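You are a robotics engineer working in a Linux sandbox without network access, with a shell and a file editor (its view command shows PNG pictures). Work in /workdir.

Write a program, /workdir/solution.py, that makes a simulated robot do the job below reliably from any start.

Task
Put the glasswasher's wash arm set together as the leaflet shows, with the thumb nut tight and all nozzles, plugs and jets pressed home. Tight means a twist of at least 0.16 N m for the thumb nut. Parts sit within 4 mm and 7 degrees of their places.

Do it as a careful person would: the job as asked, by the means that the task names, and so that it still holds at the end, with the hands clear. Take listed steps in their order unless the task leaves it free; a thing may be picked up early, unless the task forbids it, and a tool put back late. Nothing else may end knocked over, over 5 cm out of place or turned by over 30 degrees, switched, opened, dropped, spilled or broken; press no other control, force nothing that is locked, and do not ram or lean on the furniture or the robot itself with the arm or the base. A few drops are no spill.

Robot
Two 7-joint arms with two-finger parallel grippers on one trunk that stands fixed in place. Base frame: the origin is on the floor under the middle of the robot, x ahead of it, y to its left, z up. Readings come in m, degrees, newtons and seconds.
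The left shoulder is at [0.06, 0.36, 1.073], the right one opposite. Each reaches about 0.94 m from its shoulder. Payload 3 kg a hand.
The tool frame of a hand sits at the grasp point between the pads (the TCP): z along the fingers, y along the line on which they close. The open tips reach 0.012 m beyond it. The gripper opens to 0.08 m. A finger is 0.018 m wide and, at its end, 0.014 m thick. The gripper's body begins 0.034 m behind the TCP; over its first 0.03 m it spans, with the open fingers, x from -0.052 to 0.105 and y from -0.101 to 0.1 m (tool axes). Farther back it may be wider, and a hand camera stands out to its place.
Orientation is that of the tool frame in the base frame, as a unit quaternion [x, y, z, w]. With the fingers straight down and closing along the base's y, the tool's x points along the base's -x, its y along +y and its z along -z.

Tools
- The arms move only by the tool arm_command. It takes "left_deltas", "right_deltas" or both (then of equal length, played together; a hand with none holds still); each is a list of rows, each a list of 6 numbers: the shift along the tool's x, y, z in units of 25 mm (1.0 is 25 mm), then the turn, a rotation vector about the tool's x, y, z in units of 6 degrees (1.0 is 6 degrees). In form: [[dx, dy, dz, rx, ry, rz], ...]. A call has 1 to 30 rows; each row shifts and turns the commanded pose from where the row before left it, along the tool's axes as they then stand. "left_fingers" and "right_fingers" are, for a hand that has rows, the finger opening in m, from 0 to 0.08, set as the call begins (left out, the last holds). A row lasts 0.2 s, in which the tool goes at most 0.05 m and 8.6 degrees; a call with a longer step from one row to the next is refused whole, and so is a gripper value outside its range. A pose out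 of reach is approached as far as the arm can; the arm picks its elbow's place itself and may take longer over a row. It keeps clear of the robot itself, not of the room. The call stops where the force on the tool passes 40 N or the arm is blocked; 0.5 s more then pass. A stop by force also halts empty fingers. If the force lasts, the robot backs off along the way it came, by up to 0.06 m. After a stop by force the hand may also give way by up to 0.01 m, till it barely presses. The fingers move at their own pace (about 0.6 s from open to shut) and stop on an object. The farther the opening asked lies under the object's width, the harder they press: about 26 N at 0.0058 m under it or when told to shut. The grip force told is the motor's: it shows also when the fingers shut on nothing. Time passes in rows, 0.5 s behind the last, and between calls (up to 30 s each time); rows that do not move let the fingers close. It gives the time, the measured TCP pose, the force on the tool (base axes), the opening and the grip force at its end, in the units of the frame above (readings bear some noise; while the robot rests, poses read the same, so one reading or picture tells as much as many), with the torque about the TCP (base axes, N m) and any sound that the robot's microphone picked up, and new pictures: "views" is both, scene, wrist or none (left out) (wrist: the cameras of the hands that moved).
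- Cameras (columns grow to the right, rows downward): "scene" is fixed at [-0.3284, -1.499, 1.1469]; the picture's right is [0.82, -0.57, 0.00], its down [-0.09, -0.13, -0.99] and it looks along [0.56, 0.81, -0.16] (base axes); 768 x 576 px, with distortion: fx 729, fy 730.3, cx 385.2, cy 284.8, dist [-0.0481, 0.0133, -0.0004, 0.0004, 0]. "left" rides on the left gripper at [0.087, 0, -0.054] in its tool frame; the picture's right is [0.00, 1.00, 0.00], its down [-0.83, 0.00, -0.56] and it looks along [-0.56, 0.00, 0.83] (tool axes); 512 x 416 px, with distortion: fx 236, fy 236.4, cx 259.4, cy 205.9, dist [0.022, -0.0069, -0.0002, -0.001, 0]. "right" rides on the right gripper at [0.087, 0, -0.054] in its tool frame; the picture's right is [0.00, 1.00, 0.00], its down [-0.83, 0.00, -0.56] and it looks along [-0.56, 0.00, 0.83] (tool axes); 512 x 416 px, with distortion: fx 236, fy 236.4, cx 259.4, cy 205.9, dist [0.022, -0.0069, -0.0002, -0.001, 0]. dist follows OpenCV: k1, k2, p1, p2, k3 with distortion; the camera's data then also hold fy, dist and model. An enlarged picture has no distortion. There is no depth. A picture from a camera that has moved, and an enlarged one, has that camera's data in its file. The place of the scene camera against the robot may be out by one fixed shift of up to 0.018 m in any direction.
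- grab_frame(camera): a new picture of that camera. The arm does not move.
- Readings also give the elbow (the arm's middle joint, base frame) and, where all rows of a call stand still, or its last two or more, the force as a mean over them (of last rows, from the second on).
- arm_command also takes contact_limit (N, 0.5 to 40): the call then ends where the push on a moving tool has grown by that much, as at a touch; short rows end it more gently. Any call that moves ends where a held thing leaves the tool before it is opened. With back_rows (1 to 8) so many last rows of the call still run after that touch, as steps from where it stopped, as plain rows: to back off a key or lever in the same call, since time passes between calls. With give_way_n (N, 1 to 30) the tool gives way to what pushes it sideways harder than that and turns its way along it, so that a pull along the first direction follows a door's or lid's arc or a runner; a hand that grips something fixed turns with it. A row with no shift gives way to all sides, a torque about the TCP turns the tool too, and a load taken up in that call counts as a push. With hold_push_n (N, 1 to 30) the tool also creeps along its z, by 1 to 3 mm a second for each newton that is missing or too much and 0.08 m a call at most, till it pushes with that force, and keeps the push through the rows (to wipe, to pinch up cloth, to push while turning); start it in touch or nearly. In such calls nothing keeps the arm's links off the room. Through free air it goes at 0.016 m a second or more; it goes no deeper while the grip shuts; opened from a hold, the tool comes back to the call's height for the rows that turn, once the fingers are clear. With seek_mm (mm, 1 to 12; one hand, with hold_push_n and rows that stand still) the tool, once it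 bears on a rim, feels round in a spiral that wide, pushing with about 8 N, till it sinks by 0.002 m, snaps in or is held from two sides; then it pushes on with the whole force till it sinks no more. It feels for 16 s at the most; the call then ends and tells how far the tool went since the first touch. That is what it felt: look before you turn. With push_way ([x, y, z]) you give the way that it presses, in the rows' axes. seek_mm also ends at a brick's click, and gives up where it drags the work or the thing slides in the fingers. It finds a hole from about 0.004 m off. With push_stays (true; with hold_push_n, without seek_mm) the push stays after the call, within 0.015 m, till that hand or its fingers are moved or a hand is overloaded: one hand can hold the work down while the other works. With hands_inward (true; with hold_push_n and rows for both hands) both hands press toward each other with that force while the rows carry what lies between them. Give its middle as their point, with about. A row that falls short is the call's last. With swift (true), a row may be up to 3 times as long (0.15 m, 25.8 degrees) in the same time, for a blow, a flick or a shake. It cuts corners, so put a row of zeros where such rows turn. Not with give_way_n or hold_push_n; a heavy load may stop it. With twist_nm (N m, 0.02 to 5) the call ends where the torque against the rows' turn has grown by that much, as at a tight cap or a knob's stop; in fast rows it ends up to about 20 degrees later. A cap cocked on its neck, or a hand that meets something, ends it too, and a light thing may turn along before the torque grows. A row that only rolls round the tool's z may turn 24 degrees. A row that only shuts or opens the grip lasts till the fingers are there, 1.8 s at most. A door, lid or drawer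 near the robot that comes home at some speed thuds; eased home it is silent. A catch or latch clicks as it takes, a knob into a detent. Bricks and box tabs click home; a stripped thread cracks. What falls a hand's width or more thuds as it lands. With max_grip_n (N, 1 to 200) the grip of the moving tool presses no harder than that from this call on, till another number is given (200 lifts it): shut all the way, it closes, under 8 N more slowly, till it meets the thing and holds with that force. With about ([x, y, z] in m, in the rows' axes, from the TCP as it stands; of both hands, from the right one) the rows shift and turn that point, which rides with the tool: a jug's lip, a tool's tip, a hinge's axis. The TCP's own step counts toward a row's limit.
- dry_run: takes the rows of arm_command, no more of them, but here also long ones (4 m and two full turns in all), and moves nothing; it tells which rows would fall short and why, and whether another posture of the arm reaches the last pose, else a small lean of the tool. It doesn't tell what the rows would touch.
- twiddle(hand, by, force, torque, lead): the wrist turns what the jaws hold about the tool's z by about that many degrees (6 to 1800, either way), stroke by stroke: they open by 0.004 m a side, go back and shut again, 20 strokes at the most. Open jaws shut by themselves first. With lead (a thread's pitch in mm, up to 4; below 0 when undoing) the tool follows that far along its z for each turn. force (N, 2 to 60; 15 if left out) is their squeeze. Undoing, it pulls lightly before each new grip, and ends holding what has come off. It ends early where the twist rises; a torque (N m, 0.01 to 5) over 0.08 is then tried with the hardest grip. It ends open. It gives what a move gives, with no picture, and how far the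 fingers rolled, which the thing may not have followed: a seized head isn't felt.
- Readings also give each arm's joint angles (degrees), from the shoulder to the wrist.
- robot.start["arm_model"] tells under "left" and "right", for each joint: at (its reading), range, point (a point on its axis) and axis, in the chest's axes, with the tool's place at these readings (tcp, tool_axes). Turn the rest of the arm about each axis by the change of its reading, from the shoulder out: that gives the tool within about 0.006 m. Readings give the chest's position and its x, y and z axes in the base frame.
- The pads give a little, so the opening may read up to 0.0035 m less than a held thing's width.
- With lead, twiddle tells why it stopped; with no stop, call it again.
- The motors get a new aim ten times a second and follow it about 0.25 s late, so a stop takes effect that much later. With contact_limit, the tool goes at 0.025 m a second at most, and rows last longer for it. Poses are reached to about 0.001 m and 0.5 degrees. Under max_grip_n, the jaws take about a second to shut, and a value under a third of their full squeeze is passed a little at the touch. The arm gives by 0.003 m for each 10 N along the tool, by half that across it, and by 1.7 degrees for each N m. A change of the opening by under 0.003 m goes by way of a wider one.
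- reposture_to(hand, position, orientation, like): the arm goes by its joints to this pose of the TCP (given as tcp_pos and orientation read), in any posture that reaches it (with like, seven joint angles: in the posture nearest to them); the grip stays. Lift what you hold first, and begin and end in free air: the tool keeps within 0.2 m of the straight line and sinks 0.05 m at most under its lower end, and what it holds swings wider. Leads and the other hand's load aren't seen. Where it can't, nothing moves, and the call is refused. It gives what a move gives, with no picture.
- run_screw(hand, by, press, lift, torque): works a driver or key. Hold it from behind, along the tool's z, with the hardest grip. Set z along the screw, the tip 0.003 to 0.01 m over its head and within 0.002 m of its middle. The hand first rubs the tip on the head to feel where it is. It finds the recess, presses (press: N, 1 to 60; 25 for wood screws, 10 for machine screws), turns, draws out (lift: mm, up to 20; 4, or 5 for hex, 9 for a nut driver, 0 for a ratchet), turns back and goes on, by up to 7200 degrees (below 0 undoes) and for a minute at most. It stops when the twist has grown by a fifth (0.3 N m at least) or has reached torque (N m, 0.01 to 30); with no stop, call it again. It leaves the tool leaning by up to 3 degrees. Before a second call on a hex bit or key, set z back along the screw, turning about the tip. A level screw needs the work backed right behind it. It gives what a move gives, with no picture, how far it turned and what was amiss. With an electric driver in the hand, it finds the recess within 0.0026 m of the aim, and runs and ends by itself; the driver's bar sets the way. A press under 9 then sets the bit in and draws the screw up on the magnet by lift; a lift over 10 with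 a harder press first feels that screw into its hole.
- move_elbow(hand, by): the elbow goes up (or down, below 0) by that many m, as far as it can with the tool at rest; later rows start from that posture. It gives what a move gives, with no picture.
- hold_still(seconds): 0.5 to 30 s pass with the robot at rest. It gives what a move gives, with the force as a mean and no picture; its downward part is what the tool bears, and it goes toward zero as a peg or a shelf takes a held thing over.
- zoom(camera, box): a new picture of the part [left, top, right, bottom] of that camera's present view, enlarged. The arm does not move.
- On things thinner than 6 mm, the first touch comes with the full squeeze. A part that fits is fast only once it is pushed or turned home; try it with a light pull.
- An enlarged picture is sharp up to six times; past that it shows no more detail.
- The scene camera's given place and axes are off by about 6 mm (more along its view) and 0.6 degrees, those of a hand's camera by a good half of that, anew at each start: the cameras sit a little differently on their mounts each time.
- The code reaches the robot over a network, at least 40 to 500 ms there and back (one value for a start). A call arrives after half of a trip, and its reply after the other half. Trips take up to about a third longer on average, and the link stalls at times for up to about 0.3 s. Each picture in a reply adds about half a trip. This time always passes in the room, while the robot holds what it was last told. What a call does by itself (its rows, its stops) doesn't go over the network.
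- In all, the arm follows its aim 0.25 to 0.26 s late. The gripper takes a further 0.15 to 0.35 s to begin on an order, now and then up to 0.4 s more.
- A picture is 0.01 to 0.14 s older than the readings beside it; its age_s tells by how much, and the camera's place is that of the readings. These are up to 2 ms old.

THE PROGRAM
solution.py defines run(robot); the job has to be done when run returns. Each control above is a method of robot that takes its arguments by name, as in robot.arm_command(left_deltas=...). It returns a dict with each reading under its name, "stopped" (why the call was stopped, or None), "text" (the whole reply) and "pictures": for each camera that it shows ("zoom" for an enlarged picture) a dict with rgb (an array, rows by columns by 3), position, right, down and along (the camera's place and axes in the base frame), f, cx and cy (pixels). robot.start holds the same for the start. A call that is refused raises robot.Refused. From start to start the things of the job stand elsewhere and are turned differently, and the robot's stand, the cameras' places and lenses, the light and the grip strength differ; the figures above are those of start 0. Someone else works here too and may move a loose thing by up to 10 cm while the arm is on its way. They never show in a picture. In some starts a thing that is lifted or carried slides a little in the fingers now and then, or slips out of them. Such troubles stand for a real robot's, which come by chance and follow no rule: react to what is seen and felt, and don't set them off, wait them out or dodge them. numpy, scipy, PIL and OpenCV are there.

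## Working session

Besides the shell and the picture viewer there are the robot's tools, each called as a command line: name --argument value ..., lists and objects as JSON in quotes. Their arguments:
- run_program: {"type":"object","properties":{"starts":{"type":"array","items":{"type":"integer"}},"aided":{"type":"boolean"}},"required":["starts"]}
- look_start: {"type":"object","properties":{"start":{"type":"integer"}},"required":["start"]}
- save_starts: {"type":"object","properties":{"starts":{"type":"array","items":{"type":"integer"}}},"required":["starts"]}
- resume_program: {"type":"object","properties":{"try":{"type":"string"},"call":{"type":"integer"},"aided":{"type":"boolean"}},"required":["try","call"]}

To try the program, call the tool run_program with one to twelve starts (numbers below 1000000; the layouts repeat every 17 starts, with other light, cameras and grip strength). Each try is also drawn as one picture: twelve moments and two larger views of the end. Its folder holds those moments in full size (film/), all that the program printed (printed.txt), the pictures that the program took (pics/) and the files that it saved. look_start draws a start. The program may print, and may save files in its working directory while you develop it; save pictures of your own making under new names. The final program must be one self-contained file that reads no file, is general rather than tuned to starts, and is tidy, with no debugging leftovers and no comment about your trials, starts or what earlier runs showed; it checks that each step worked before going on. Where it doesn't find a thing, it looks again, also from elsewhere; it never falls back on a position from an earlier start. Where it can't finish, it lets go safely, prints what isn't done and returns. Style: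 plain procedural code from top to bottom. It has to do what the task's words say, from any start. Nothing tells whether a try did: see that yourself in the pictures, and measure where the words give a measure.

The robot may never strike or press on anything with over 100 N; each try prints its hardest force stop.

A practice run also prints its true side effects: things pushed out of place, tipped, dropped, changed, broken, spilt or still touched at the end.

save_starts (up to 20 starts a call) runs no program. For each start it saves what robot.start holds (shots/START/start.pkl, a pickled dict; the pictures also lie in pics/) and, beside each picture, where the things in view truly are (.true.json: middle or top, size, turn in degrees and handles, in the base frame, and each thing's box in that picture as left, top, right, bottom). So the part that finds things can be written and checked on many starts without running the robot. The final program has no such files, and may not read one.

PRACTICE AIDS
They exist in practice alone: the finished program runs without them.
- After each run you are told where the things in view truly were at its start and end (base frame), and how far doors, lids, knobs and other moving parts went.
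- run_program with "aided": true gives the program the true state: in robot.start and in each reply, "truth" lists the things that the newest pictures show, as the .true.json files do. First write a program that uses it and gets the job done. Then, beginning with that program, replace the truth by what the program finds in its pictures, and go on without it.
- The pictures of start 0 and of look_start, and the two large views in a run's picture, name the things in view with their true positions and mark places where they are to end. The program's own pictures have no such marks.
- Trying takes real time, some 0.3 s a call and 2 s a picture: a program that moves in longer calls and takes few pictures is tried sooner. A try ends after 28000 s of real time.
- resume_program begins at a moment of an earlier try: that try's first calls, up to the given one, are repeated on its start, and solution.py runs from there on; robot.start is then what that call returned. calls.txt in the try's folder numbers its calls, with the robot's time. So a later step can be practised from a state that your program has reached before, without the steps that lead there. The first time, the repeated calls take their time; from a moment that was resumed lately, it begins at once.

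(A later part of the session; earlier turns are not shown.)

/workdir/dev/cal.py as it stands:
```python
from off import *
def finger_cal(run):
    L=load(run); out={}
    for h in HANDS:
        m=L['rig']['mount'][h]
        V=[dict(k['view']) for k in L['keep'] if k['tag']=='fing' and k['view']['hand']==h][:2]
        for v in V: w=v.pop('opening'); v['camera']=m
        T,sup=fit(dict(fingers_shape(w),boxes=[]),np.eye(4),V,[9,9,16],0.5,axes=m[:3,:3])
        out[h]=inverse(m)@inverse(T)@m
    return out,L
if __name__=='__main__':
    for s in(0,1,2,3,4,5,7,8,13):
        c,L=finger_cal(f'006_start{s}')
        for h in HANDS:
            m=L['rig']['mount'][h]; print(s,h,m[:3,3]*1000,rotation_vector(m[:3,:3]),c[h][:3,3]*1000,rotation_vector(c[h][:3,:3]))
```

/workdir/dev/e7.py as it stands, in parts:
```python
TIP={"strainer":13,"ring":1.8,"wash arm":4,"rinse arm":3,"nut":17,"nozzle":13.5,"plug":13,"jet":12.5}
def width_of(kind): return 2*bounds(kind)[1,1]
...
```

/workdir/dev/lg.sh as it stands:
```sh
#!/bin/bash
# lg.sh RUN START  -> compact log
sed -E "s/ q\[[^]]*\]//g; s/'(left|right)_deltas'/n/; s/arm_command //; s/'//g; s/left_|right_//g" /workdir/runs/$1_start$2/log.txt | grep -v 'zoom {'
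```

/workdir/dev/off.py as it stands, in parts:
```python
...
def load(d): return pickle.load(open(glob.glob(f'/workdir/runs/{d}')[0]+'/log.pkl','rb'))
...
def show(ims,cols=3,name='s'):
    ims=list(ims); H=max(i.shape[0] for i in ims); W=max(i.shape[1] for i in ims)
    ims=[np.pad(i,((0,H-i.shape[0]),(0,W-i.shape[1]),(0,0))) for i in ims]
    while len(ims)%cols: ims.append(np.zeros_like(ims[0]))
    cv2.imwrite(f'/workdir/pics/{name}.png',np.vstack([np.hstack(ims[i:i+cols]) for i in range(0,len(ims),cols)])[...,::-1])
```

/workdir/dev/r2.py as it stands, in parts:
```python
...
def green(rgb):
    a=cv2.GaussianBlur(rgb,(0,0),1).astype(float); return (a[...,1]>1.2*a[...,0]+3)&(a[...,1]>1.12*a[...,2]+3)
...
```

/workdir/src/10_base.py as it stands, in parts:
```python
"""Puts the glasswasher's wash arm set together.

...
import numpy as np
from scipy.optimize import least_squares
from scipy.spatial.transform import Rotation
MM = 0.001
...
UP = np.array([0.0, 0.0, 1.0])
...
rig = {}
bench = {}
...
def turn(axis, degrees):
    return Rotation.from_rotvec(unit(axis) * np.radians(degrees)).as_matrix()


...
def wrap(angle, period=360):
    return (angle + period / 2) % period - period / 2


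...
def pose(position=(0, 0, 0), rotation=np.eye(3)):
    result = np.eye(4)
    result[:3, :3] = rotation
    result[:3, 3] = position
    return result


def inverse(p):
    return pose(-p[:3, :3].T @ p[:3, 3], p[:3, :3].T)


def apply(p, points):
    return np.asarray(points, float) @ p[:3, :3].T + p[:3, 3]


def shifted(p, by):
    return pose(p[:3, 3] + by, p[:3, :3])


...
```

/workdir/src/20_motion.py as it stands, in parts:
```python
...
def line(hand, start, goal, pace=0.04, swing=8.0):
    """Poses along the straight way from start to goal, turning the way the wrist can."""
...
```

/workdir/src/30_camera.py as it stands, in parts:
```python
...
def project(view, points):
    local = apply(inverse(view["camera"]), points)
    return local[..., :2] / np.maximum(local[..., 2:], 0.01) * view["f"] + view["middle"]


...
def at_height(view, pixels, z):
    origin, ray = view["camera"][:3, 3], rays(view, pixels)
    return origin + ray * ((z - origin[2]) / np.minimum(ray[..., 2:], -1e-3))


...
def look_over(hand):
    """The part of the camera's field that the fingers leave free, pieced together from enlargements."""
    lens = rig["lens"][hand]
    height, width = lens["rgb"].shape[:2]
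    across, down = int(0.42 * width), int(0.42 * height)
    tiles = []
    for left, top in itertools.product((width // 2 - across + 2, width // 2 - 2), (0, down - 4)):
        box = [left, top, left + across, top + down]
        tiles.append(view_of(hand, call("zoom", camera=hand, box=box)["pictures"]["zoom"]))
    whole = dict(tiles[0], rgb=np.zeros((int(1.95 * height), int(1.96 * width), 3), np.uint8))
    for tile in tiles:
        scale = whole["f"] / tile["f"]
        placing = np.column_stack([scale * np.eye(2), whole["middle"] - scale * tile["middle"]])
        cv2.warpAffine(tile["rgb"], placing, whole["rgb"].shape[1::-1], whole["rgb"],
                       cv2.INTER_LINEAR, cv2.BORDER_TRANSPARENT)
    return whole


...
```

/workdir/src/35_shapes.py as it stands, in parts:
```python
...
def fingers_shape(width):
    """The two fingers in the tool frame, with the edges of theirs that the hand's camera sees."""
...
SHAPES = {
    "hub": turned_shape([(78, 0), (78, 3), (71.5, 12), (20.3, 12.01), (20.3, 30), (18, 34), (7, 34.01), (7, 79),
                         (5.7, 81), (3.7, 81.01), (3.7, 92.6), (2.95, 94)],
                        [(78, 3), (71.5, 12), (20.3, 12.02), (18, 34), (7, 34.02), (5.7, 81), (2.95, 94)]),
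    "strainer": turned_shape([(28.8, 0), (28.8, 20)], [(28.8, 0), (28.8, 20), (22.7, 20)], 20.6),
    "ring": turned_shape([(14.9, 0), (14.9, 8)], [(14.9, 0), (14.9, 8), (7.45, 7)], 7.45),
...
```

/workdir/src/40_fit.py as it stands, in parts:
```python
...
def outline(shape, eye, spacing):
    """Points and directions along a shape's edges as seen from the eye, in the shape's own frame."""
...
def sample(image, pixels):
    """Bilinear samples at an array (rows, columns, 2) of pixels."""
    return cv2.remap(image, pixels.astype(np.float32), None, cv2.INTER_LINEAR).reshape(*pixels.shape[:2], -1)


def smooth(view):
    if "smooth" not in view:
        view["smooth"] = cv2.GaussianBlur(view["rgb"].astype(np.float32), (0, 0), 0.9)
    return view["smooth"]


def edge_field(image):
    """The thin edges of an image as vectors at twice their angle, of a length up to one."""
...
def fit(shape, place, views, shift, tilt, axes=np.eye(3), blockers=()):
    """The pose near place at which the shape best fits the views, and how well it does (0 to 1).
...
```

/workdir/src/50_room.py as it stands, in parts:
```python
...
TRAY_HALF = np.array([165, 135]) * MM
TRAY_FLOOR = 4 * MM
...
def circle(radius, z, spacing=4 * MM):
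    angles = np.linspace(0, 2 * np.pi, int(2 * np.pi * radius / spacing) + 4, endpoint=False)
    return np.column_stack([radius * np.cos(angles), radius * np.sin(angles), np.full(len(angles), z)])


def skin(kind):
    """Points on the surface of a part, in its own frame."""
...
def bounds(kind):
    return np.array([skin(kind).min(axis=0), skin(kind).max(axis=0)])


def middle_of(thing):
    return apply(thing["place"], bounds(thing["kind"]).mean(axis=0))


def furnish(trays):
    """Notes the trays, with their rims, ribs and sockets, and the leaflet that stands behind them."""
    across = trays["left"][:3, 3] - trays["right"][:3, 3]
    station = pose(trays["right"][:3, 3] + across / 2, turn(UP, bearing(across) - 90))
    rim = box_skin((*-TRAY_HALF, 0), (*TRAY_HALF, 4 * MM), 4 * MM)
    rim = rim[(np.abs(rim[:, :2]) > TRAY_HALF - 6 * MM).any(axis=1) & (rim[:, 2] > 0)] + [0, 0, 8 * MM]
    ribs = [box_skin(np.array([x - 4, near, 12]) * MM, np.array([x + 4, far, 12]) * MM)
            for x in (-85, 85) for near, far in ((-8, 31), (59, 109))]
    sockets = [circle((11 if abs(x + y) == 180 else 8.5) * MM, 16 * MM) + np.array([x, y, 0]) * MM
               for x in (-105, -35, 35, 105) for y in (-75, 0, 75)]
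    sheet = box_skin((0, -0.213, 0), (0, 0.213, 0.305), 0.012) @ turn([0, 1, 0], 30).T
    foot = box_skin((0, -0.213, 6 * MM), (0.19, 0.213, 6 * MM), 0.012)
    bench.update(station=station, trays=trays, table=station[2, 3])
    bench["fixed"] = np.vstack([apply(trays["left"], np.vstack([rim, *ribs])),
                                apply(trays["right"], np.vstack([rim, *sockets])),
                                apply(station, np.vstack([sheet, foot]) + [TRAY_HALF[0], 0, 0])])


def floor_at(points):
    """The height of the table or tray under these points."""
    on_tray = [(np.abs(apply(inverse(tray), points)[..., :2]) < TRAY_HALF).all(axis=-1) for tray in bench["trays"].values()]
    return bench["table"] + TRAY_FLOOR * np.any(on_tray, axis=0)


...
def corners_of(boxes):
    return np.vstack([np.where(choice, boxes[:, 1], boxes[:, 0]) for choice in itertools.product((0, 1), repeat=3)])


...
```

View /workdir/pics/s.png

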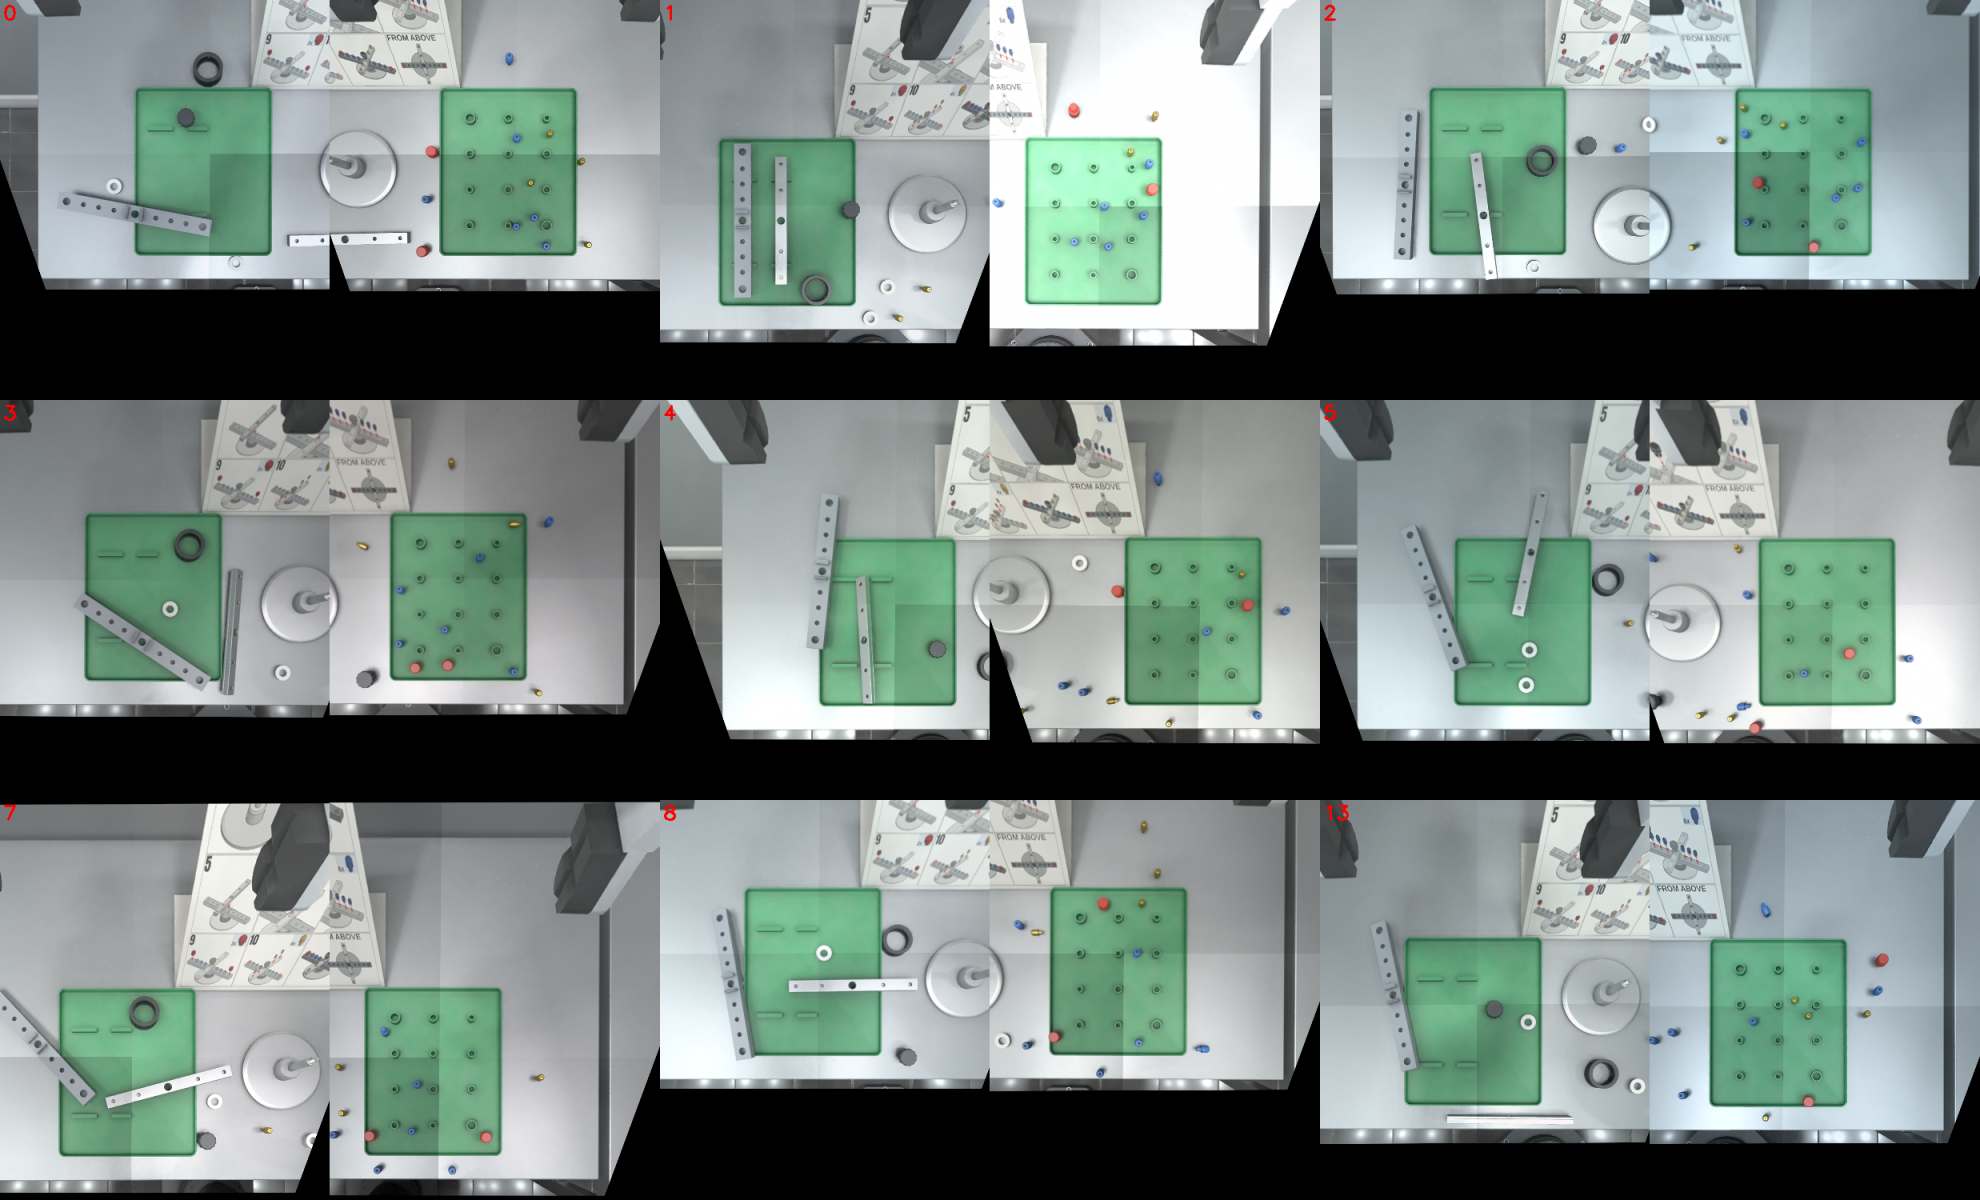

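```bash
cd /workdir && sed -n '/^def run_/,$p' dev/e7.py | cut -c1-260; grep -n 'def ' dev/e7.py; dev/lg.sh 007 0 | grep -A3 -i twiddle | cut -c1-420
```

```text
def run_(robot):
    begin(robot); truth=robot.start['truth']
    for h in HANDS: move(h,shifted(tcp(h),[0,0,0.1]),pose([0.36,0.27*SIDE[h],1.16],hand_rotation()),rest=2)
    for h in HANDS: dbg('cal',calibrate(h),rig['mount'][h][:3,3]*1000,rig['correction'][h][:3,3]*1000)
    furnish({'left':pose([.655,.255,.74]),'right':pose([.655,-.355,.74])})
    T=bench['things']=[]
    for t in truth:
        k=NAMES[t['name']]; T.append(dict(kind=k,place=pose(np.array(t['centre'])-[0,0,t['size'][2]/2],turn(UP,t['yaw']))))
    of=lambda k:[t for t in T if t['kind']==k]
    hub=of('hub')[0]; V=[]
    for yaw in(-40,20):
        travel('left',pose(hub['place'][:3,3]+[0,0,0.15],hand_rotation(yaw)))
        V.append(look('left',apply(hub['place'],[[0,0,0],[0,0,.094]]),0.022))
    hub['place'],sup=fit(SHAPES['hub'],pose(hub['place'][:3,3]),V,(3,3,2),0); dbg('hub',hub['place'][:3,3],sup)
    H=hub['place']; at=lambda z,yaw=0:pose(H[:3,3]+z*MM*UP,turn(UP,yaw))
    hand='left'; rng=np.random.default_rng(int(rig['mount']['left'][0,3]*1e7))
    H[2,3]=.74
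    for rep in range(3):
      for mode in('g0','g.5','g1','slow0','slow.5'):
        h=HANDS[rep%2]
        g=pose([rng.uniform(.5,.7),rng.uniform(-.1,.1),0.89],hand_rotation(rng.uniform(-60,60)))
        travel(h,shifted(g,[*rng.normal(size=2)*.03,.03])); move(h,shifted(g,.02*UP),rest=1); E=[]
        for i in range(5):
            e=tcp(h)[:3,3]-rig['aim'][h][:3,3] if i==0 else tcp(h)[:3,3]-last[:3,3]
            E.append(e*1000)
            gain=float(mode.lstrip('gslow') or 0)
            if i: rig['aim'][h]=shifted(rig['aim'][h],gain*e*[1,1,0])
            last=shifted(g,(.012-.004*i)*UP)
            move(h,last,rest=1,**({'contact_limit':10} if 'slow' in mode else {}))
        dbg('ACC',mode,np.round(E,1).tolist())
    th=of('nut')[0]; pick(hand,th,0)
    for off in(0,0.001,0.002,0.003):
        R=hand_rotation(60)@th['in hand'][:3,:3]; seat=pose(H[:3,3]+[0,0,.094]+level(60+90)*off,R)
        travel(hand,tool_for(th,seat,0.02),th); move(hand,tool_for(th,seat,0.008),rest=1); settle(hand,tool_for(th,seat,0.004),tries=2)
        inhand(hand,th,[apply(H,[[0,0,.08]])])
        def rel(n): dbg('NUT',off,n,((tcp(hand)@th['in hand'])[:3,3]-H[:3,3]-[0,0,.094])*1000,force(hand),rig['reading'][hand+'_torque'],rig['reading'].get('heard'))
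        move(hand,tool_for(th,seat,-0.008),contact_limit=3,rest=1); rel('touch')
        about=[float(x) for x in th['in hand'][:3,3]]
        call('arm_command',left_deltas=[[0]*6]*4,hold_push_n=4); rel('push')
        call('arm_command',left_deltas=[[0,0,0,0,0,2.5]]*15,hold_push_n=4,about=about); rel('rolled')
        call('arm_command',left_deltas=[[0,0,-.12,0,0,0]],contact_limit=4); rel('pulled')
        call('arm_command',left_deltas=[[0,0,0,0,0,-2.5]]*17,about=about); rel('back')
        rig['aim'][hand]=tcp(hand); move(hand,shifted(tcp(hand),.02*UP),contact_limit=6); rel('up')
        if tcp(hand)[2,3]<.87: break
2:def width_of(kind): return 2*bounds(kind)[1,1]
3:def grip_of(kind,pitch):
7:def spins(kind): return (0,180) if 'arm' in kind else range(0,360,15)
8:def back(t,d): return shifted(t,-d*t[:3,2])
9:def plan(hand,kind,place,grip,width,pts,lift=0):
17:def pts_of(th): return apply(th['place'],corners_of(bounds(th['kind'])[None]))
18:def pick(hand,th,pitch):
33:def inhand(hand,th,extra=()):
41:def above(hand,th,seat,lift,pts=None):
45:def tool_for(th,seat,up): return shifted(seat,up*UP)@inverse(th['in hand'])
46:def release(hand,th,seat):
54:def run(robot):
57:def run_(robot):
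92:        def rel(n): dbg('NUT',off,n,((tcp(hand)@th['in hand'])[:3,3]-H[:3,3]-[0,0,.094])*1000,force(hand),rig['reading'][hand+'_torque'],rig['reading'].get('heard'))
  #126 t=272.9 twiddle {hand: left, by: 1500, force: 20, torque: 0.25, lead: 1.25} | l p[0.6613, -0.0551, 0.8584] F[0.5, -0.3, -0.9] T[-0.01, 0.02, 0.0] w0.0504 g0.2  fingers rolled: 1130.0 strokes: 7
  #127 t=337.8 twiddle {hand: left, by: 1500, force: 20, torque: 0.25, lead: 1.25} | l p[0.6611, -0.0546, 0.8566] F[0.7, 0.2, 0.1] T[0.0, 0.03, -0.03] w0.0504 g0.0  fingers rolled: 900.0 strokes: 6
  #128 t=377.6 twiddle {hand: left, by: 1500, force: 20, torque: 0.25, lead: 1.25} | l p[0.6612, -0.0545, 0.8553] F[-0.4, 0.4, 0.6] T[-0.01, -0.03, -0.02] w0.0504 g0.1 the twist at the wrist rose to the torque asked for fingers rolled: 323.0 strokes: 4 stopped: the twist at the wrist rose to the torque asked for
height over seat [2.2721, -0.5202, 5.3851]
  #129 t=379.1 {n: 1, fingers: 0.043} | l p[0.6613, -0.0545, 0.8553] F[-0.3, 0.1, -0.1] T[-0.02, -0.03, 0.04] w0.0436 g0.0 
  #130 t=380.6 {n: 3} | l p[0.661, -0.0539, 0.9263] F[0.5, 0.2, -0.5] T[0.02, 0.02, -0.03] w0.0436 g0.0 
```

```bash
cd /workdir && dev/lg.sh 008 0 | grep -B2 -A3 -i 'hold_push' | cut -c1-330 | head -40; python3 - <<'E'
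import pickle
s=pickle.load(open('/workdir/shots/3/start.pkl','rb'))
print([ (j['at'],j['range']) for j in s['arm_model']['right']['joints']] if 'joints' in s['arm_model']['right'] else s['arm_model']['right'])
for n in range(17):
    s=pickle.load(open(f'/workdir/shots/{n}/start.pkl','rb')); print(n,s['left_tcp_pos'],s['right_tcp_pos'],s['left_orientation'],s['chest position'])
E
```

```text
  #199 t=517.4 {n: 3} | r p[0.7004, -0.1121, 0.8181] F[-0.3, 0.2, 3.1] T[-0.01, 0.01, 0.02] w0.0138 g25.4 
   off [-0.4529, -0.9058, 4.4384] [-0.3, 0.2, 3.1]
  #201 t=520.7 {n: 9, hold_push_n: 14} | r p[0.7027, -0.1108, 0.8103] F[-0.9, -0.9, 10.9] T[0.02, 0.05, 0.0] w0.0138 g26.3  heard: snap
   held [1.8808, 0.548, -6.3584] [-0.9, -0.9, 10.9]
[stopped, text, time_s, tcp_pos, orientation, ft_force, mean force, torque, grip_width, finger_force, joint angles, elbow, tcp_pos, orientation, ft_force, mean force, torque, grip_width, finger_force, joint angles, elbow, "right joints allow a turn about the tools z of", chest position, chest axes, heard, pictures]
  #203 t=522.3 {n: 1} | r p[0.7006, -0.1123, 0.8106] F[1.3, 0.3, 7.4] T[0.06, 0.0, 0.0] w0.0138 g25.9 
{'at': [8.61, -9.31, 5.55, 127.65, 1.02, 61.62, 13.6], 'range': [[-164.0, 164.0], [-99.0, 99.0], [-164.0, 164.0], [6.0, 174.0], [-164.0, 164.0], [-33.0, 179.0], [-209.0, 119.0]], 'point': [[0.06, -0.36, 0.0], [0.06, -0.36, 0.0], [0.0095, -0.3676, 0.3118], [0.0884, -0.3476, 0.3251], [0.4545, -0.2576, 0.2151], [0.4545, -0.2576, 0.2151], [0.54, -0.2369, 0.1081]], 'axis': [[0.0, 0.0, 1.0], [-0.1497, 0.9887, 0.0], [-0.1599, -0.0242, 0.9868], [-0.2433, 0.9698, -0.0156], [0.8551, 0.2068, -0.4754], [-0.2351, 0.972, 0.0], [-0.0001, 0.0, -1.0]], 'slides': [False, False, False, False, False, False, False], 'tcp': [0.54, -0.2369, 0.0081], 'tool_axes':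 [[-1.0, 0.0, 0.0001], [0.0, 1.0, 0.0], [-0.0001, 0.0, -1.0]]}
0 [0.406, 0.0613, 1.1095] [0.4125, -0.3606, 1.0812] [0.0, 1.0, 0.0, 0.0] [-0.0, 0.0001, 1.0729]
1 [0.4768, 0.2762, 1.1114] [0.635, -0.154, 1.1077] [0.0, 1.0, 0.0, 0.0] [0.0, -0.0, 1.073]
2 [0.5692, 0.3449, 1.0177] [0.623, -0.1707, 1.043] [0.0, 1.0, 0.0, 0.0] [-0.0001, -0.0002, 1.0731]
3 [0.6247, 0.223, 1.0396] [0.5398, -0.2371, 1.0813] [0.0, 1.0, 0.0, 0.0] [0.0001, -0.0001, 1.0729]
4 [0.5596, -0.0108, 1.119] [0.5136, -0.4354, 1.0986] [0.0, 1.0, 0.0, 0.0] [0.0001, 0.0, 1.073]
5 [0.6681, 0.1678, 1.0177] [0.4714, -0.2198, 1.0357] [0.0, 1.0, 0.0, 0.0] [-0.0001, -0.0, 1.0729]
6 [0.5466, 0.2854, 1.1093] [0.5258, -0.1864, 1.0549] [0.0, 1.0, 0.0, 0.0] [0.0001, -0.0003, 1.0731]
7 [0.5873, 0.3804, 1.0781] [0.4806, -0.0657, 1.0154] [0.0, 1.0, 0.0, 0.0] [-0.0001, 0.0002, 1.0729]
8 [0.543, 0.228, 1.0114] [0.5857, -0.3767, 1.0722] [0.0, 1.0, 0.0, 0.0] [0.0001, 0.0001, 1.073]
9 [0.5907, 0.1522, 1.1149] [0.4858, -0.289, 1.0744] [0.0, 1.0, 0.0, 0.0] [-0.0002, -0.0001, 1.073]
10 [0.5894, 0.227, 1.0125] [0.5793, -0.3292, 1.1177] [0.0, 1.0, 0.0, 0.0] [-0.0001, 0.0001, 1.073]
11 [0.6084, 0.2169, 1.0495] [0.5679, -0.2882, 1.0332] [0.0, 1.0, 0.0, 0.0] [0.0, 0.0, 1.0731]
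12 [0.6035, -0.0035, 1.0613] [0.5023, -0.4527, 1.035] [-0.001, 1.0, 0.0, 0.0] [-0.0002, -0.0002, 1.0731]
13 [0.6151, 0.2234, 1.0882] [0.5242, -0.19, 1.0502] [0.0, 1.0, 0.0, 0.0] [-0.0, 0.0001, 1.0729]
14 [0.5316, 0.2056, 1.0123] [0.5043, -0.3095, 1.0335] [0.0, 1.0, 0.0, 0.0] [0.0001, -0.0, 1.0731]
15 [0.5766, 0.1767, 1.0578] [0.5273, -0.2063, 1.1202] [0.0, 1.0, 0.0, 0.0] [-0.0002, -0.0001, 1.0729]
16 [0.6394, 0.1324, 1.0308] [0.5097, -0.2928, 1.0432] [-0.001, 1.0, 0.0, 0.0] [0.0001, -0.0, 1.0731]
```

```bash
cd /workdir
cat > dev/c1.py <<'E'
from cal import *
ims=[]
for s in(0,1,2,5,13,8):
    cor,L=finger_cal(f'006_start{s}')
    for k in L['keep']:
        if k['tag']=='top' and k['view']['hand']=='right':
            v=dict(k['view'],camera=k['view']['given']@cor['right'])
            rgb=smooth(v); hsv=cv2.cvtColor(rgb/255,cv2.COLOR_RGB2HSV); h,sat=hsv[...,0],hsv[...,1]
            o=np.zeros(rgb.shape,'u1')+(rgb.mean(-1,keepdims=True)/4).astype('u1')
            for (a,b),c in (((195,250),(0,100,255)),((-20,18),(255,0,0)),((28,68),(255,220,0)),((95,165),(0,90,0))):
                m=(wrap(h-(a+b)/2).__abs__()<(b-a)/2)
                o[m&(sat>.25)]=np.array(c)//2; o[m&(sat>.4)]=c
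            ims.append(o[::-1,::-1][150:,100:900])
show(ims,3)
im=cv2.imread('/workdir/pics/s.png'); cv2.imwrite('/workdir/pics/s.png',cv2.resize(im,None,fx=.75,fy=.75,interpolation=cv2.INTER_AREA))
E
cd dev && python3 c1.py
```

```text
(no output)
```

View /workdir/pics/s.png

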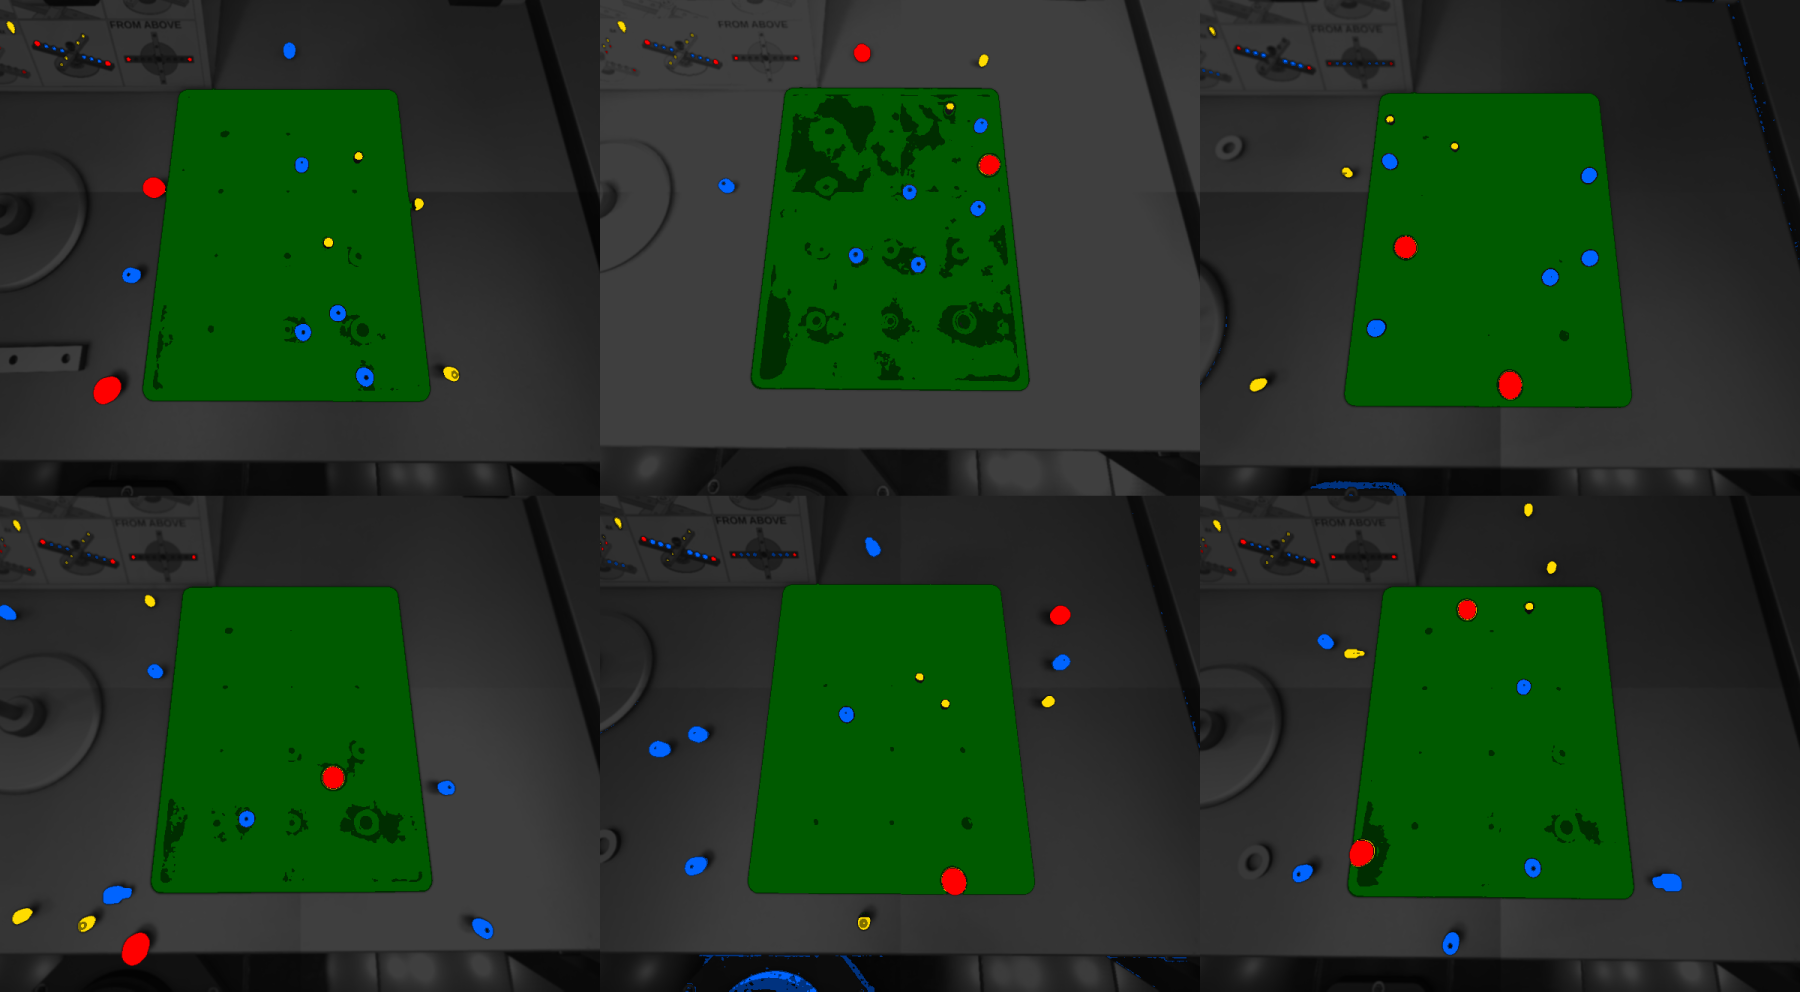

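```bash
cd /workdir && python3 - <<'E'
import re
p='src/50_room.py'; s=open(p).read()
s=s.replace('''    bench.update(station=station, trays=trays, table=station[2, 3])
    bench["fixed"] = np.vstack([apply(trays["left"], np.vstack([rim, *ribs])),
                                apply(trays["right"], np.vstack([rim, *sockets])),
                                apply(station, np.vstack([sheet, foot]) + [TRAY_HALF[0], 0, 0])])
''','''    bench.update(station=station, trays=trays, table=station[2, 3])
    bench["leaflet"] = apply(station, np.vstack([sheet, foot]) + [TRAY_HALF[0], 0, 0])
    bench["fixed"] = np.vstack([apply(trays["left"], np.vstack([rim, *ribs])),
                                apply(trays["right"], np.vstack([rim, *sockets])), bench["leaflet"]])
''')
s=s.replace('''    """The height of the table or tray under these points."""
    on_tray = [(np.abs(apply(inverse(tray), points)[..., :2]) < TRAY_HALF).all(axis=-1) for tray in bench["trays"].values()]
    return bench["table"] + TRAY_FLOOR * np.any(on_tray, axis=0)
''','''    """The height of the table, the tray or the hub's foot under these points."""
    height = np.zeros(np.shape(points)[:-1])
    for tray in bench["trays"].values():
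        height[(np.abs(apply(inverse(tray), points)[..., :2]) < TRAY_HALF).all(axis=-1)] = TRAY_FLOOR
    for hub in things_of("hub"):
        height[np.linalg.norm(apply(inverse(hub["place"]), points)[..., :2], axis=-1) < 73 * MM] = 12 * MM
    return bench["table"] + height


def things_of(kind):
    return [thing for thing in bench["things"] if thing["kind"] == kind]


def put_at(thing, place):
    """Notes a thing's new place. What is mounted on it goes along."""
    change = place @ inverse(thing["place"])
    thing["place"] = place
    for other in bench["things"]:
        if other.get("on") is thing:
            put_at(other, change @ other["place"])
''')
open(p,'w').write(s)
p='src/30_camera.py'; s=open(p).read()
s=s.replace('''        cv2.warpAffine(tile["rgb"], placing, whole["rgb"].shape[1::-1], whole["rgb"],
                       cv2.INTER_LINEAR, cv2.BORDER_TRANSPARENT)
    return whole
''','''        size = whole["rgb"].shape[1::-1]
        piece = cv2.warpAffine(tile["rgb"], placing, size, borderMode=cv2.BORDER_REPLICATE).astype(np.float32)
        covered = cv2.warpAffine(np.ones(tile["rgb"].shape[:2], np.uint8), placing, size, flags=cv2.INTER_NEAREST) > 0
        shared = covered & (whole["rgb"].min(axis=-1) > 10)
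        gain = np.median(whole["rgb"][shared] / (piece[shared] + 0.5)) if shared.any() else 1
        whole["rgb"][covered] = gain * piece[covered]
    return whole
''').replace('''3), np.uint8))
    for tile in tiles:''','''3), np.float32))
    for tile in tiles:''')
open(p,'w').write(s)
E
cat > src/60_find.py <<'E'
# ---------------------------------------------------------------- telling things by their colour and outline

HUES = {"nozzle": (195, 250), "plug": (-20, 18), "jet": (26, 72), "tray": (95, 165)}
COUNTS = {"hub": 1, "wash arm": 1, "rinse arm": 1, "strainer": 1, "nozzle": 6, "plug": 2, "jet": 4, "nut": 1, "ring": 2}
PEGS = ("nozzle", "plug", "jet")
ARMS = ("wash arm", "rinse arm")
GRID = 1.5 * MM


def hsv(view):
    if "hsv" not in view:
        view["hsv"] = cv2.cvtColor(smooth(view) * rig["white"][view["hand"]] / 255, cv2.COLOR_RGB2HSV)
    return np.moveaxis(view["hsv"], -1, 0)


def coloured(view, kind):
    """Which pixels have the colour of this kind of thing."""
    hue, saturation, value = hsv(view)
    if kind in HUES:
        low, high = HUES[kind]
        return (np.abs(wrap(hue - (low + high) / 2)) < (high - low) / 2) & (saturation > 0.28) & (value > 0.06)
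    if kind in ("nut", "strainer"):
        span = int(0.003 * view["f"] / (view["camera"][2, 3] - bench["table"]) * 5) * 2 + 1
        small = cv2.resize(value, None, fx=1 / 3, fy=1 / 3, interpolation=cv2.INTER_AREA)
        around = cv2.resize(percentile_filter(small[::2, ::2], 70, span // 2 + 1), value.shape[::-1])
        return (saturation < 0.25) & (value < 0.68 * around)
    return saturation < 0.2


def cover(view, bodies):
    """The pixels that these convex bodies, each given by its points, cover in a view."""
    mask = np.zeros(view["rgb"].shape[:2], np.uint8)
    for body in bodies:
        corners = cv2.convexHull(np.round(project(view, body) * 16).astype(np.int32))
        cv2.fillConvexPoly(mask, corners, 1, shift=4)
    return mask > 0


def bodies_of(shape, place):
    rings = [circle(*ring, 2 * MM) for ring in shape["profile"]]
    bodies = [corners_of(box[None]) for box in shape["boxes"]] + [np.vstack(pair) for pair in zip(rings, rings[1:])]
    return [apply(place, body) for body in bodies]


def grown(mask, pixels):
    return cv2.dilate(mask.astype(np.uint8), np.ones((2 * pixels + 1, 2 * pixels + 1))) > 0


def middle_pixel(mask):
    return np.argwhere(mask).mean(axis=0)[::-1]


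def hidden(view, things):
    """The pixels that show the fingers, the leaflet or one of these things."""
    bodies = [bench["leaflet"], *bodies_of(fingers_shape(view["opening"]), view["tool"])]
    for thing in things:
        bodies += bodies_of(SHAPES[thing["kind"]], thing["place"])[3 * (thing["kind"] == "hub"):]
    return grown(cover(view, bodies), 4) | (view["rgb"].max(axis=-1) == 0)


def rested(kind, middle, rotation):
    """The pose of a thing, turned like this, that rests on the floor under this middle."""
    position = middle - rotation @ bounds(kind).mean(axis=0)
    position[2] = floor_at(middle) - (skin(kind) @ rotation[2]).min()
    return pose(position, rotation)


def attitude(place):
    return "upright" if place[2, 2] > 0.75 else "upside down" if place[2, 2] < -0.75 else "lying"


def on_table(points, margin=0.0):
    local = apply(inverse(bench["station"]), points)
    return (local[..., 0] > margin - 0.22) & (local[..., 0] < 0.42 - margin) & (np.abs(local[..., 1]) < 0.68 - margin)


def patches(view, kind, known):
    """The patches of a view that have the colour and about the size of this kind of small part."""
    mask = (coloured(view, kind) & ~hidden(view, known)).astype(np.uint8)
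    count, labels, stats, middles = cv2.connectedComponentsWithStats(cv2.morphologyEx(mask, cv2.MORPH_OPEN, np.ones((3, 3))))
    low, high = bounds(kind)
    found = []
    for label in range(1, count):
        point = at_height(view, middles[label], bench["table"] + 0.014)
        scale = view["f"] / apply(inverse(view["camera"]), point)[2]
        if on_table(point) and 0.3 < stats[label, 4] / ((high - low)[0] * scale) ** 2 < 5:
            corner = np.maximum(middles[label] - 0.03 * scale, 0).astype(int)
            window = tuple(slice(start, start + int(0.06 * scale)) for start in corner[::-1])
            own = binary_fill_holes(labels[window] == label)
            found.append({"point": point, "mask": own, "rgb": own, "f": view["f"], "camera": view["camera"],
                          "middle": view["middle"] - corner})
    return found


def lay_onto(kind, rotation, patch):
    """Where a part that rests turned like this must be to make the patch, and how well the outlines then agree."""
    place = rested(kind, patch["point"], rotation)
    for _ in range(2):
        drawn = cover(patch, bodies_of(SHAPES[kind], place))
        if not drawn.any():
            return place, 0.0
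        here, there = at_height(patch, [middle_pixel(drawn), middle_pixel(patch["mask"])], patch["point"][2])
        place = rested(kind, apply(place, bounds(kind).mean(axis=0)) + there - here, rotation)
    drawn = cover(patch, bodies_of(SHAPES[kind], place))
    return place, (drawn & patch["mask"]).sum() / (drawn | patch["mask"]).sum()


def resting_poses(kind, seen):
    """The ways a small part may rest, with how well each explains these patches of it. The best comes first."""
    rotations = [np.eye(3), turn([1, 0, 0], 180)] + [turn(UP, yaw) @ turn([0, 1, 0], 90) for yaw in range(0, 360, 12)]
    poses = []
    for rotation in rotations:
        places, agreements = zip(*[lay_onto(kind, rotation, patch) for patch in seen])
        poses.append((np.mean(agreements) + 0.02 * rotation[2, 2].clip(0), places[0]))
    return sorted(poses, key=lambda entry: -entry[0])


def find_small(kind, views, known):
    """Nozzles, plugs, jets or the nut, as a list of (how sure, pose)."""
    found = [patch for view in views for patch in patches(view, kind, known)]
    found.sort(key=lambda patch: np.linalg.norm(patch["point"] - patch["camera"][:3, 3]))
    results = []
    while found:
        same = [np.linalg.norm(patch["point"] - found[0]["point"]) < 0.012 for patch in found]
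        results.append(resting_poses(kind, list(itertools.compress(found, same))[:3])[0])
        found = list(itertools.compress(found, np.logical_not(same)))
    return [(sure, place) for sure, place in results if sure > 0.5]


def edges_from_above(views, height, known):
    """A grid over the bench at this height, with the views' edges on it and the share of green."""
    xs, ys = np.meshgrid(np.arange(-0.24, 0.44, GRID), np.arange(-0.7, 0.7, GRID))
    grid = np.dstack([xs, ys, np.full(xs.shape, height)]) + bench["station"][:3, 3]
    total, weights = 0, 1e-4
    for view in views:
        pixels = project(view, grid)
        free = sample(np.float32(~hidden(view, known)), pixels) > 0.99
        weight = free * np.exp(-((grid - view["camera"][:3, 3])[..., :2] ** 2).sum(axis=-1, keepdims=True) / 0.22 ** 2)
        layers = [edge_field(sample(smooth(view), pixels)), sample(np.float32(coloured(view, "tray")), pixels)]
        total, weights = total + weight * np.dstack(layers), weights + weight
    return grid, cv2.GaussianBlur(np.float32(total / weights), (0, 0), 1.2)


def likely_spots(kind, views, known, count):
    """Where the edges of a part's top face best match the edges seen from above, as a list of poses."""
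    shape = SHAPES[kind]
    top = 12 * MM if kind == "hub" else shape["boxes"][0, 1, 2] if kind in ARMS else bounds(kind)[1, 2]
    grid, layers = edges_from_above(views, bench["table"] * 0 + top + (8 if kind in ARMS else 2) * MM, known)
    points, ways = outline(shape, 5 * UP, 1.0 * MM)
    on_top = (np.abs(points[:, 2] - top) < 1.5 * MM) & (np.abs(ways[:, 2]) < 0.1)
    points, ways = points[on_top], ways[on_top]
    reach = int(np.linalg.norm(points[:, :2], axis=1).max() / GRID) + 2
    best, yaws = np.full(grid.shape[:2], -1.0), np.zeros(grid.shape[:2])
    for yaw in range(0, 180, 2) if kind in ARMS else [0]:
        kernel = np.zeros((2 * reach + 1, 2 * reach + 1, 3), np.float32)
        wx, wy, _ = (ways @ turn(UP, yaw).T).T
        for share, values in ((1, [wy * wy - wx * wx, -2 * wx * wy, 0 * wx]), (0.75, [0 * wx, 0 * wx, 0 * wx - 0.15])):
            columns, rows, _ = np.round(points * [share, share, 1] @ turn(UP, yaw).T / GRID).astype(int).T + reach
            np.add.at(kernel, (rows, columns), np.transpose(values) / len(points))
        padded = cv2.copyMakeBorder(layers, reach, reach, reach, reach, cv2.BORDER_CONSTANT)
        score = cv2.matchTemplate(padded, kernel, cv2.TM_CCORR)
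        yaws[score > best] = yaw
        best = np.maximum(best, score)
    best[~on_table(grid)] = -1
    spots = []
    for _ in range(count):
        at = np.unravel_index(best.argmax(), best.shape)
        spots.append(rested(kind, grid[at], turn(UP, yaws[at])))
        best[np.linalg.norm(grid - grid[at], axis=-1) < 0.02] = -1
    return spots


def nearest(views, point, count=2):
    return sorted(views, key=lambda view: np.linalg.norm(view["camera"][:3, 3] - point))[:count]


def colour_share(kind, place, view):
    """How much of a part's outline, put at this place, is filled with its colour."""
    drawn = cover(view, bodies_of(SHAPES[kind], place))
    return coloured(view, kind)[drawn].mean() if drawn.any() else 0.0


def rolled(kind, place, degrees):
    middle = pose([0, 0, SHAPES[kind]["boxes"][0, 1, 2] / 2])
    return place @ middle @ pose(rotation=turn([1, 0, 0], degrees)) @ inverse(middle)


def find_large(kind, views, known):
    """The hub, the arms, the strainer or the rings, as a list of (how sure, pose)."""
    results = []
    for spot in likely_spots(kind, views, known, 2 * COUNTS[kind] + 1):
        near = nearest(views, spot[:3, 3])
        if kind in ARMS:
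            starts = [rolled(kind, shifted(spot, 6 * MM * UP), roll) for roll in (0, 35, -35, 90, -90)]
            fits = [fit(SHAPES[kind], start, near, (8, 6, 8), (18, 3, 2), spot[:3, :3]) for start in starts]
        else:
            spot[2, 3] = bench["table"] if kind == "hub" else spot[2, 3]
            fits = [fit(SHAPES[kind], spot, [view], (5, 5, 0), 0) for view in near]
        place, support = max(fits, key=lambda entry: entry[1] + 0.03 * entry[0][2, 2])
        results.append((support * min(colour_share(kind, place, near[0]) / 0.45, 1), place))
    return [(sure, place) for sure, place in results if sure > 0.4]
E
sed -i 's/^from scipy.optimize import least_squares/from scipy.ndimage import binary_fill_holes, percentile_filter/' src/10_base.py
cat > dev/f1.py <<'E'
from cal import *
import json
NAMES={'spindle hub':'hub','intake strainer':'strainer','bearing ring':'ring','wash arm':'wash arm','rinse arm':'rinse arm','thumb nut':'nut','wash nozzle':'nozzle','flushing plug':'plug','rinse jet':'jet'}
def truth(s): return json.load(open(f'/workdir/shots/{s%17}/pics/000_scene.true.json'))['things']
def setup(s):
    cor,L=finger_cal(f'006_start{s}'); rig.update(L['rig']); rig['white']={}; V=[]; trays={}
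    for k in L['keep']:
        v=dict(k['view'],camera=k['view']['given']@cor[k['view']['hand']]); h=v['hand']
        if k['tag']=='wide':
            a=smooth(v).reshape(-1,3); a=a[(a.max(1)<250)&(a.min(1)>60)&(a.min(1)>.7*a.max(1))]; rig['white'][h]=np.median(a.mean(1,keepdims=True)/a,axis=0).astype('f4')
        if k['tag'] in('top','side'): V.append(v)
        if k['tag']=='top':
            n,lab,st,_=cv2.connectedComponentsWithStats(cv2.morphologyEx(coloured(v,'tray').astype('u1'),cv2.MORPH_CLOSE,np.ones((25,25)))); i=1+st[1:,4].argmax()
            P=at_height(v,np.argwhere(lab==i)[:,::-1],.751); c,sz,a=cv2.minAreaRect((P[:,:2]*1000).astype('f4')); trays[h]=pose([c[0]/1000,c[1]/1000,.74])
    bench['things']=[]; furnish(trays); return V
if __name__=='__main__':
  for s in map(int,sys.argv[1:]):
    V=setup(s); T=truth(s); print('== start',s)
    for kind,n in COUNTS.items():
        t0=time.time(); R=sorted((find_small if kind in PEGS+('nut',) else find_large)(kind,V,bench['things']),key=lambda e:-e[0]); o=''
        for i,(sure,pl) in enumerate(R[:n+2]):
            th=dict(kind=kind,place=pl); m=middle_of(th)
            if i<n: bench['things'].append(th)
            c=[t for t in T if NAMES[t['name']]==kind]; t=min(c,key=lambda t:np.linalg.norm(t['centre']-m)); e=np.linalg.norm(t['centre']-m)*1000
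            tilt=np.degrees(np.arccos(pl[2,2].clip(-1,1)))
            o+=f" {'|' if i==n else ''}{sure:.2f}/{e:.0f}"+(f"[{tilt:.0f}:{t['tilt'] if e<20 else '?'}]" if tilt>2 or (e<20 and t['tilt']>2) else '')
        print(f'{kind:10s}{time.time()-t0:4.1f}s',o)
E
cd dev && timeout 500 python3 f1.py 0 1 3
```

```text
== start 0
hub        2.3s  0.77/1
wash arm  21.0s  0.94/1 |0.71/28 0.68/29
rinse arm 17.4s  0.97/1 |0.73/655[74:?] 0.71/657[74:?]
strainer   1.8s  0.81/3 |0.41/369
nozzle     1.9s  0.92/2 0.92/1 0.90/1 0.87/3[180:0] 0.85/1 0.81/1
plug       0.9s  0.95/1 0.94/2[180:0]
jet        1.3s  0.79/228 0.62/83
nut        2.3s  0.71/5[90:0] |0.60/304[90:?] 0.54/314[90:?]
ring       1.5s  0.93/0 0.91/1
== start 1
hub        2.0s  0.82/1
wash arm  23.8s  0.91/2[6:0] |0.68/29[7:?] 0.67/29[6:?]
rinse arm 16.9s  0.95/2[8:0] |0.69/17[8:0] 0.61/959[66:?]
strainer   2.0s  0.92/1
nozzle     1.6s  0.84/2 0.81/2 0.80/2 0.78/2 0.75/4[180:0] 0.75/3
plug       0.8s  0.89/4[180:180] 0.83/5[180:0]
jet        1.5s  0.86/1 0.85/79 0.80/649
nut        2.5s  0.80/9[90:0] |0.78/6[180:0] 0.58/461[90:?]
ring       1.7s  0.95/1 0.95/1
== start 3
hub        2.5s  0.76/2
wash arm  24.0s  0.88/1[2:0] |0.65/28[2:?] 0.64/30[2:?]
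rinse arm 16.7s  0.87/1[43:40] |0.64/796[73:?] 0.58/805[73:?]
strainer   1.6s  0.77/2
nozzle     1.5s  0.91/2 0.87/2 0.86/4[180:0] 0.84/4[180:0] 0.83/1 0.79/2
plug       0.6s  0.87/3[180:0] 0.86/3[180:0]
jet        1.1s  0.83/2 0.82/453[90:?] 0.78/481 0.67/335[90:?]
nut        2.4s  0.85/3 |0.80/12[90:0] 0.60/712
ring       1.3s  1.00/1 0.92/1
```

```bash
cd /workdir/dev && cat > f2.py <<'E'
from f1 import *
ims=[]
for s,pts in((0,[(.727,-.435),(.63,-.40),(.67,-.50),(.51,-.52)]),(1,[(.70,-.28),(.77,-.33),(.42,.125),(.365,.18)])):
    V=setup(s)
    for p in pts:
        for v in V:
            u=project(v,np.array([*p,.755])).astype(int)
            if v['hand']!=('left' if p[1]>0 else 'right'): continue
            c=v['rgb'][u[1]-25:u[1]+25,u[0]-25:u[0]+25]; m=coloured(v,'jet')[u[1]-25:u[1]+25,u[0]-25:u[0]+25]
            if c.shape[:2]!=(50,50): continue
            ims.append(cv2.resize(np.hstack([c,np.dstack([m*255]*3)]).astype('u1'),None,fx=3,fy=3,interpolation=cv2.INTER_NEAREST))
show(ims,4)
E
python3 f2.py
```

```text
(no output)
```

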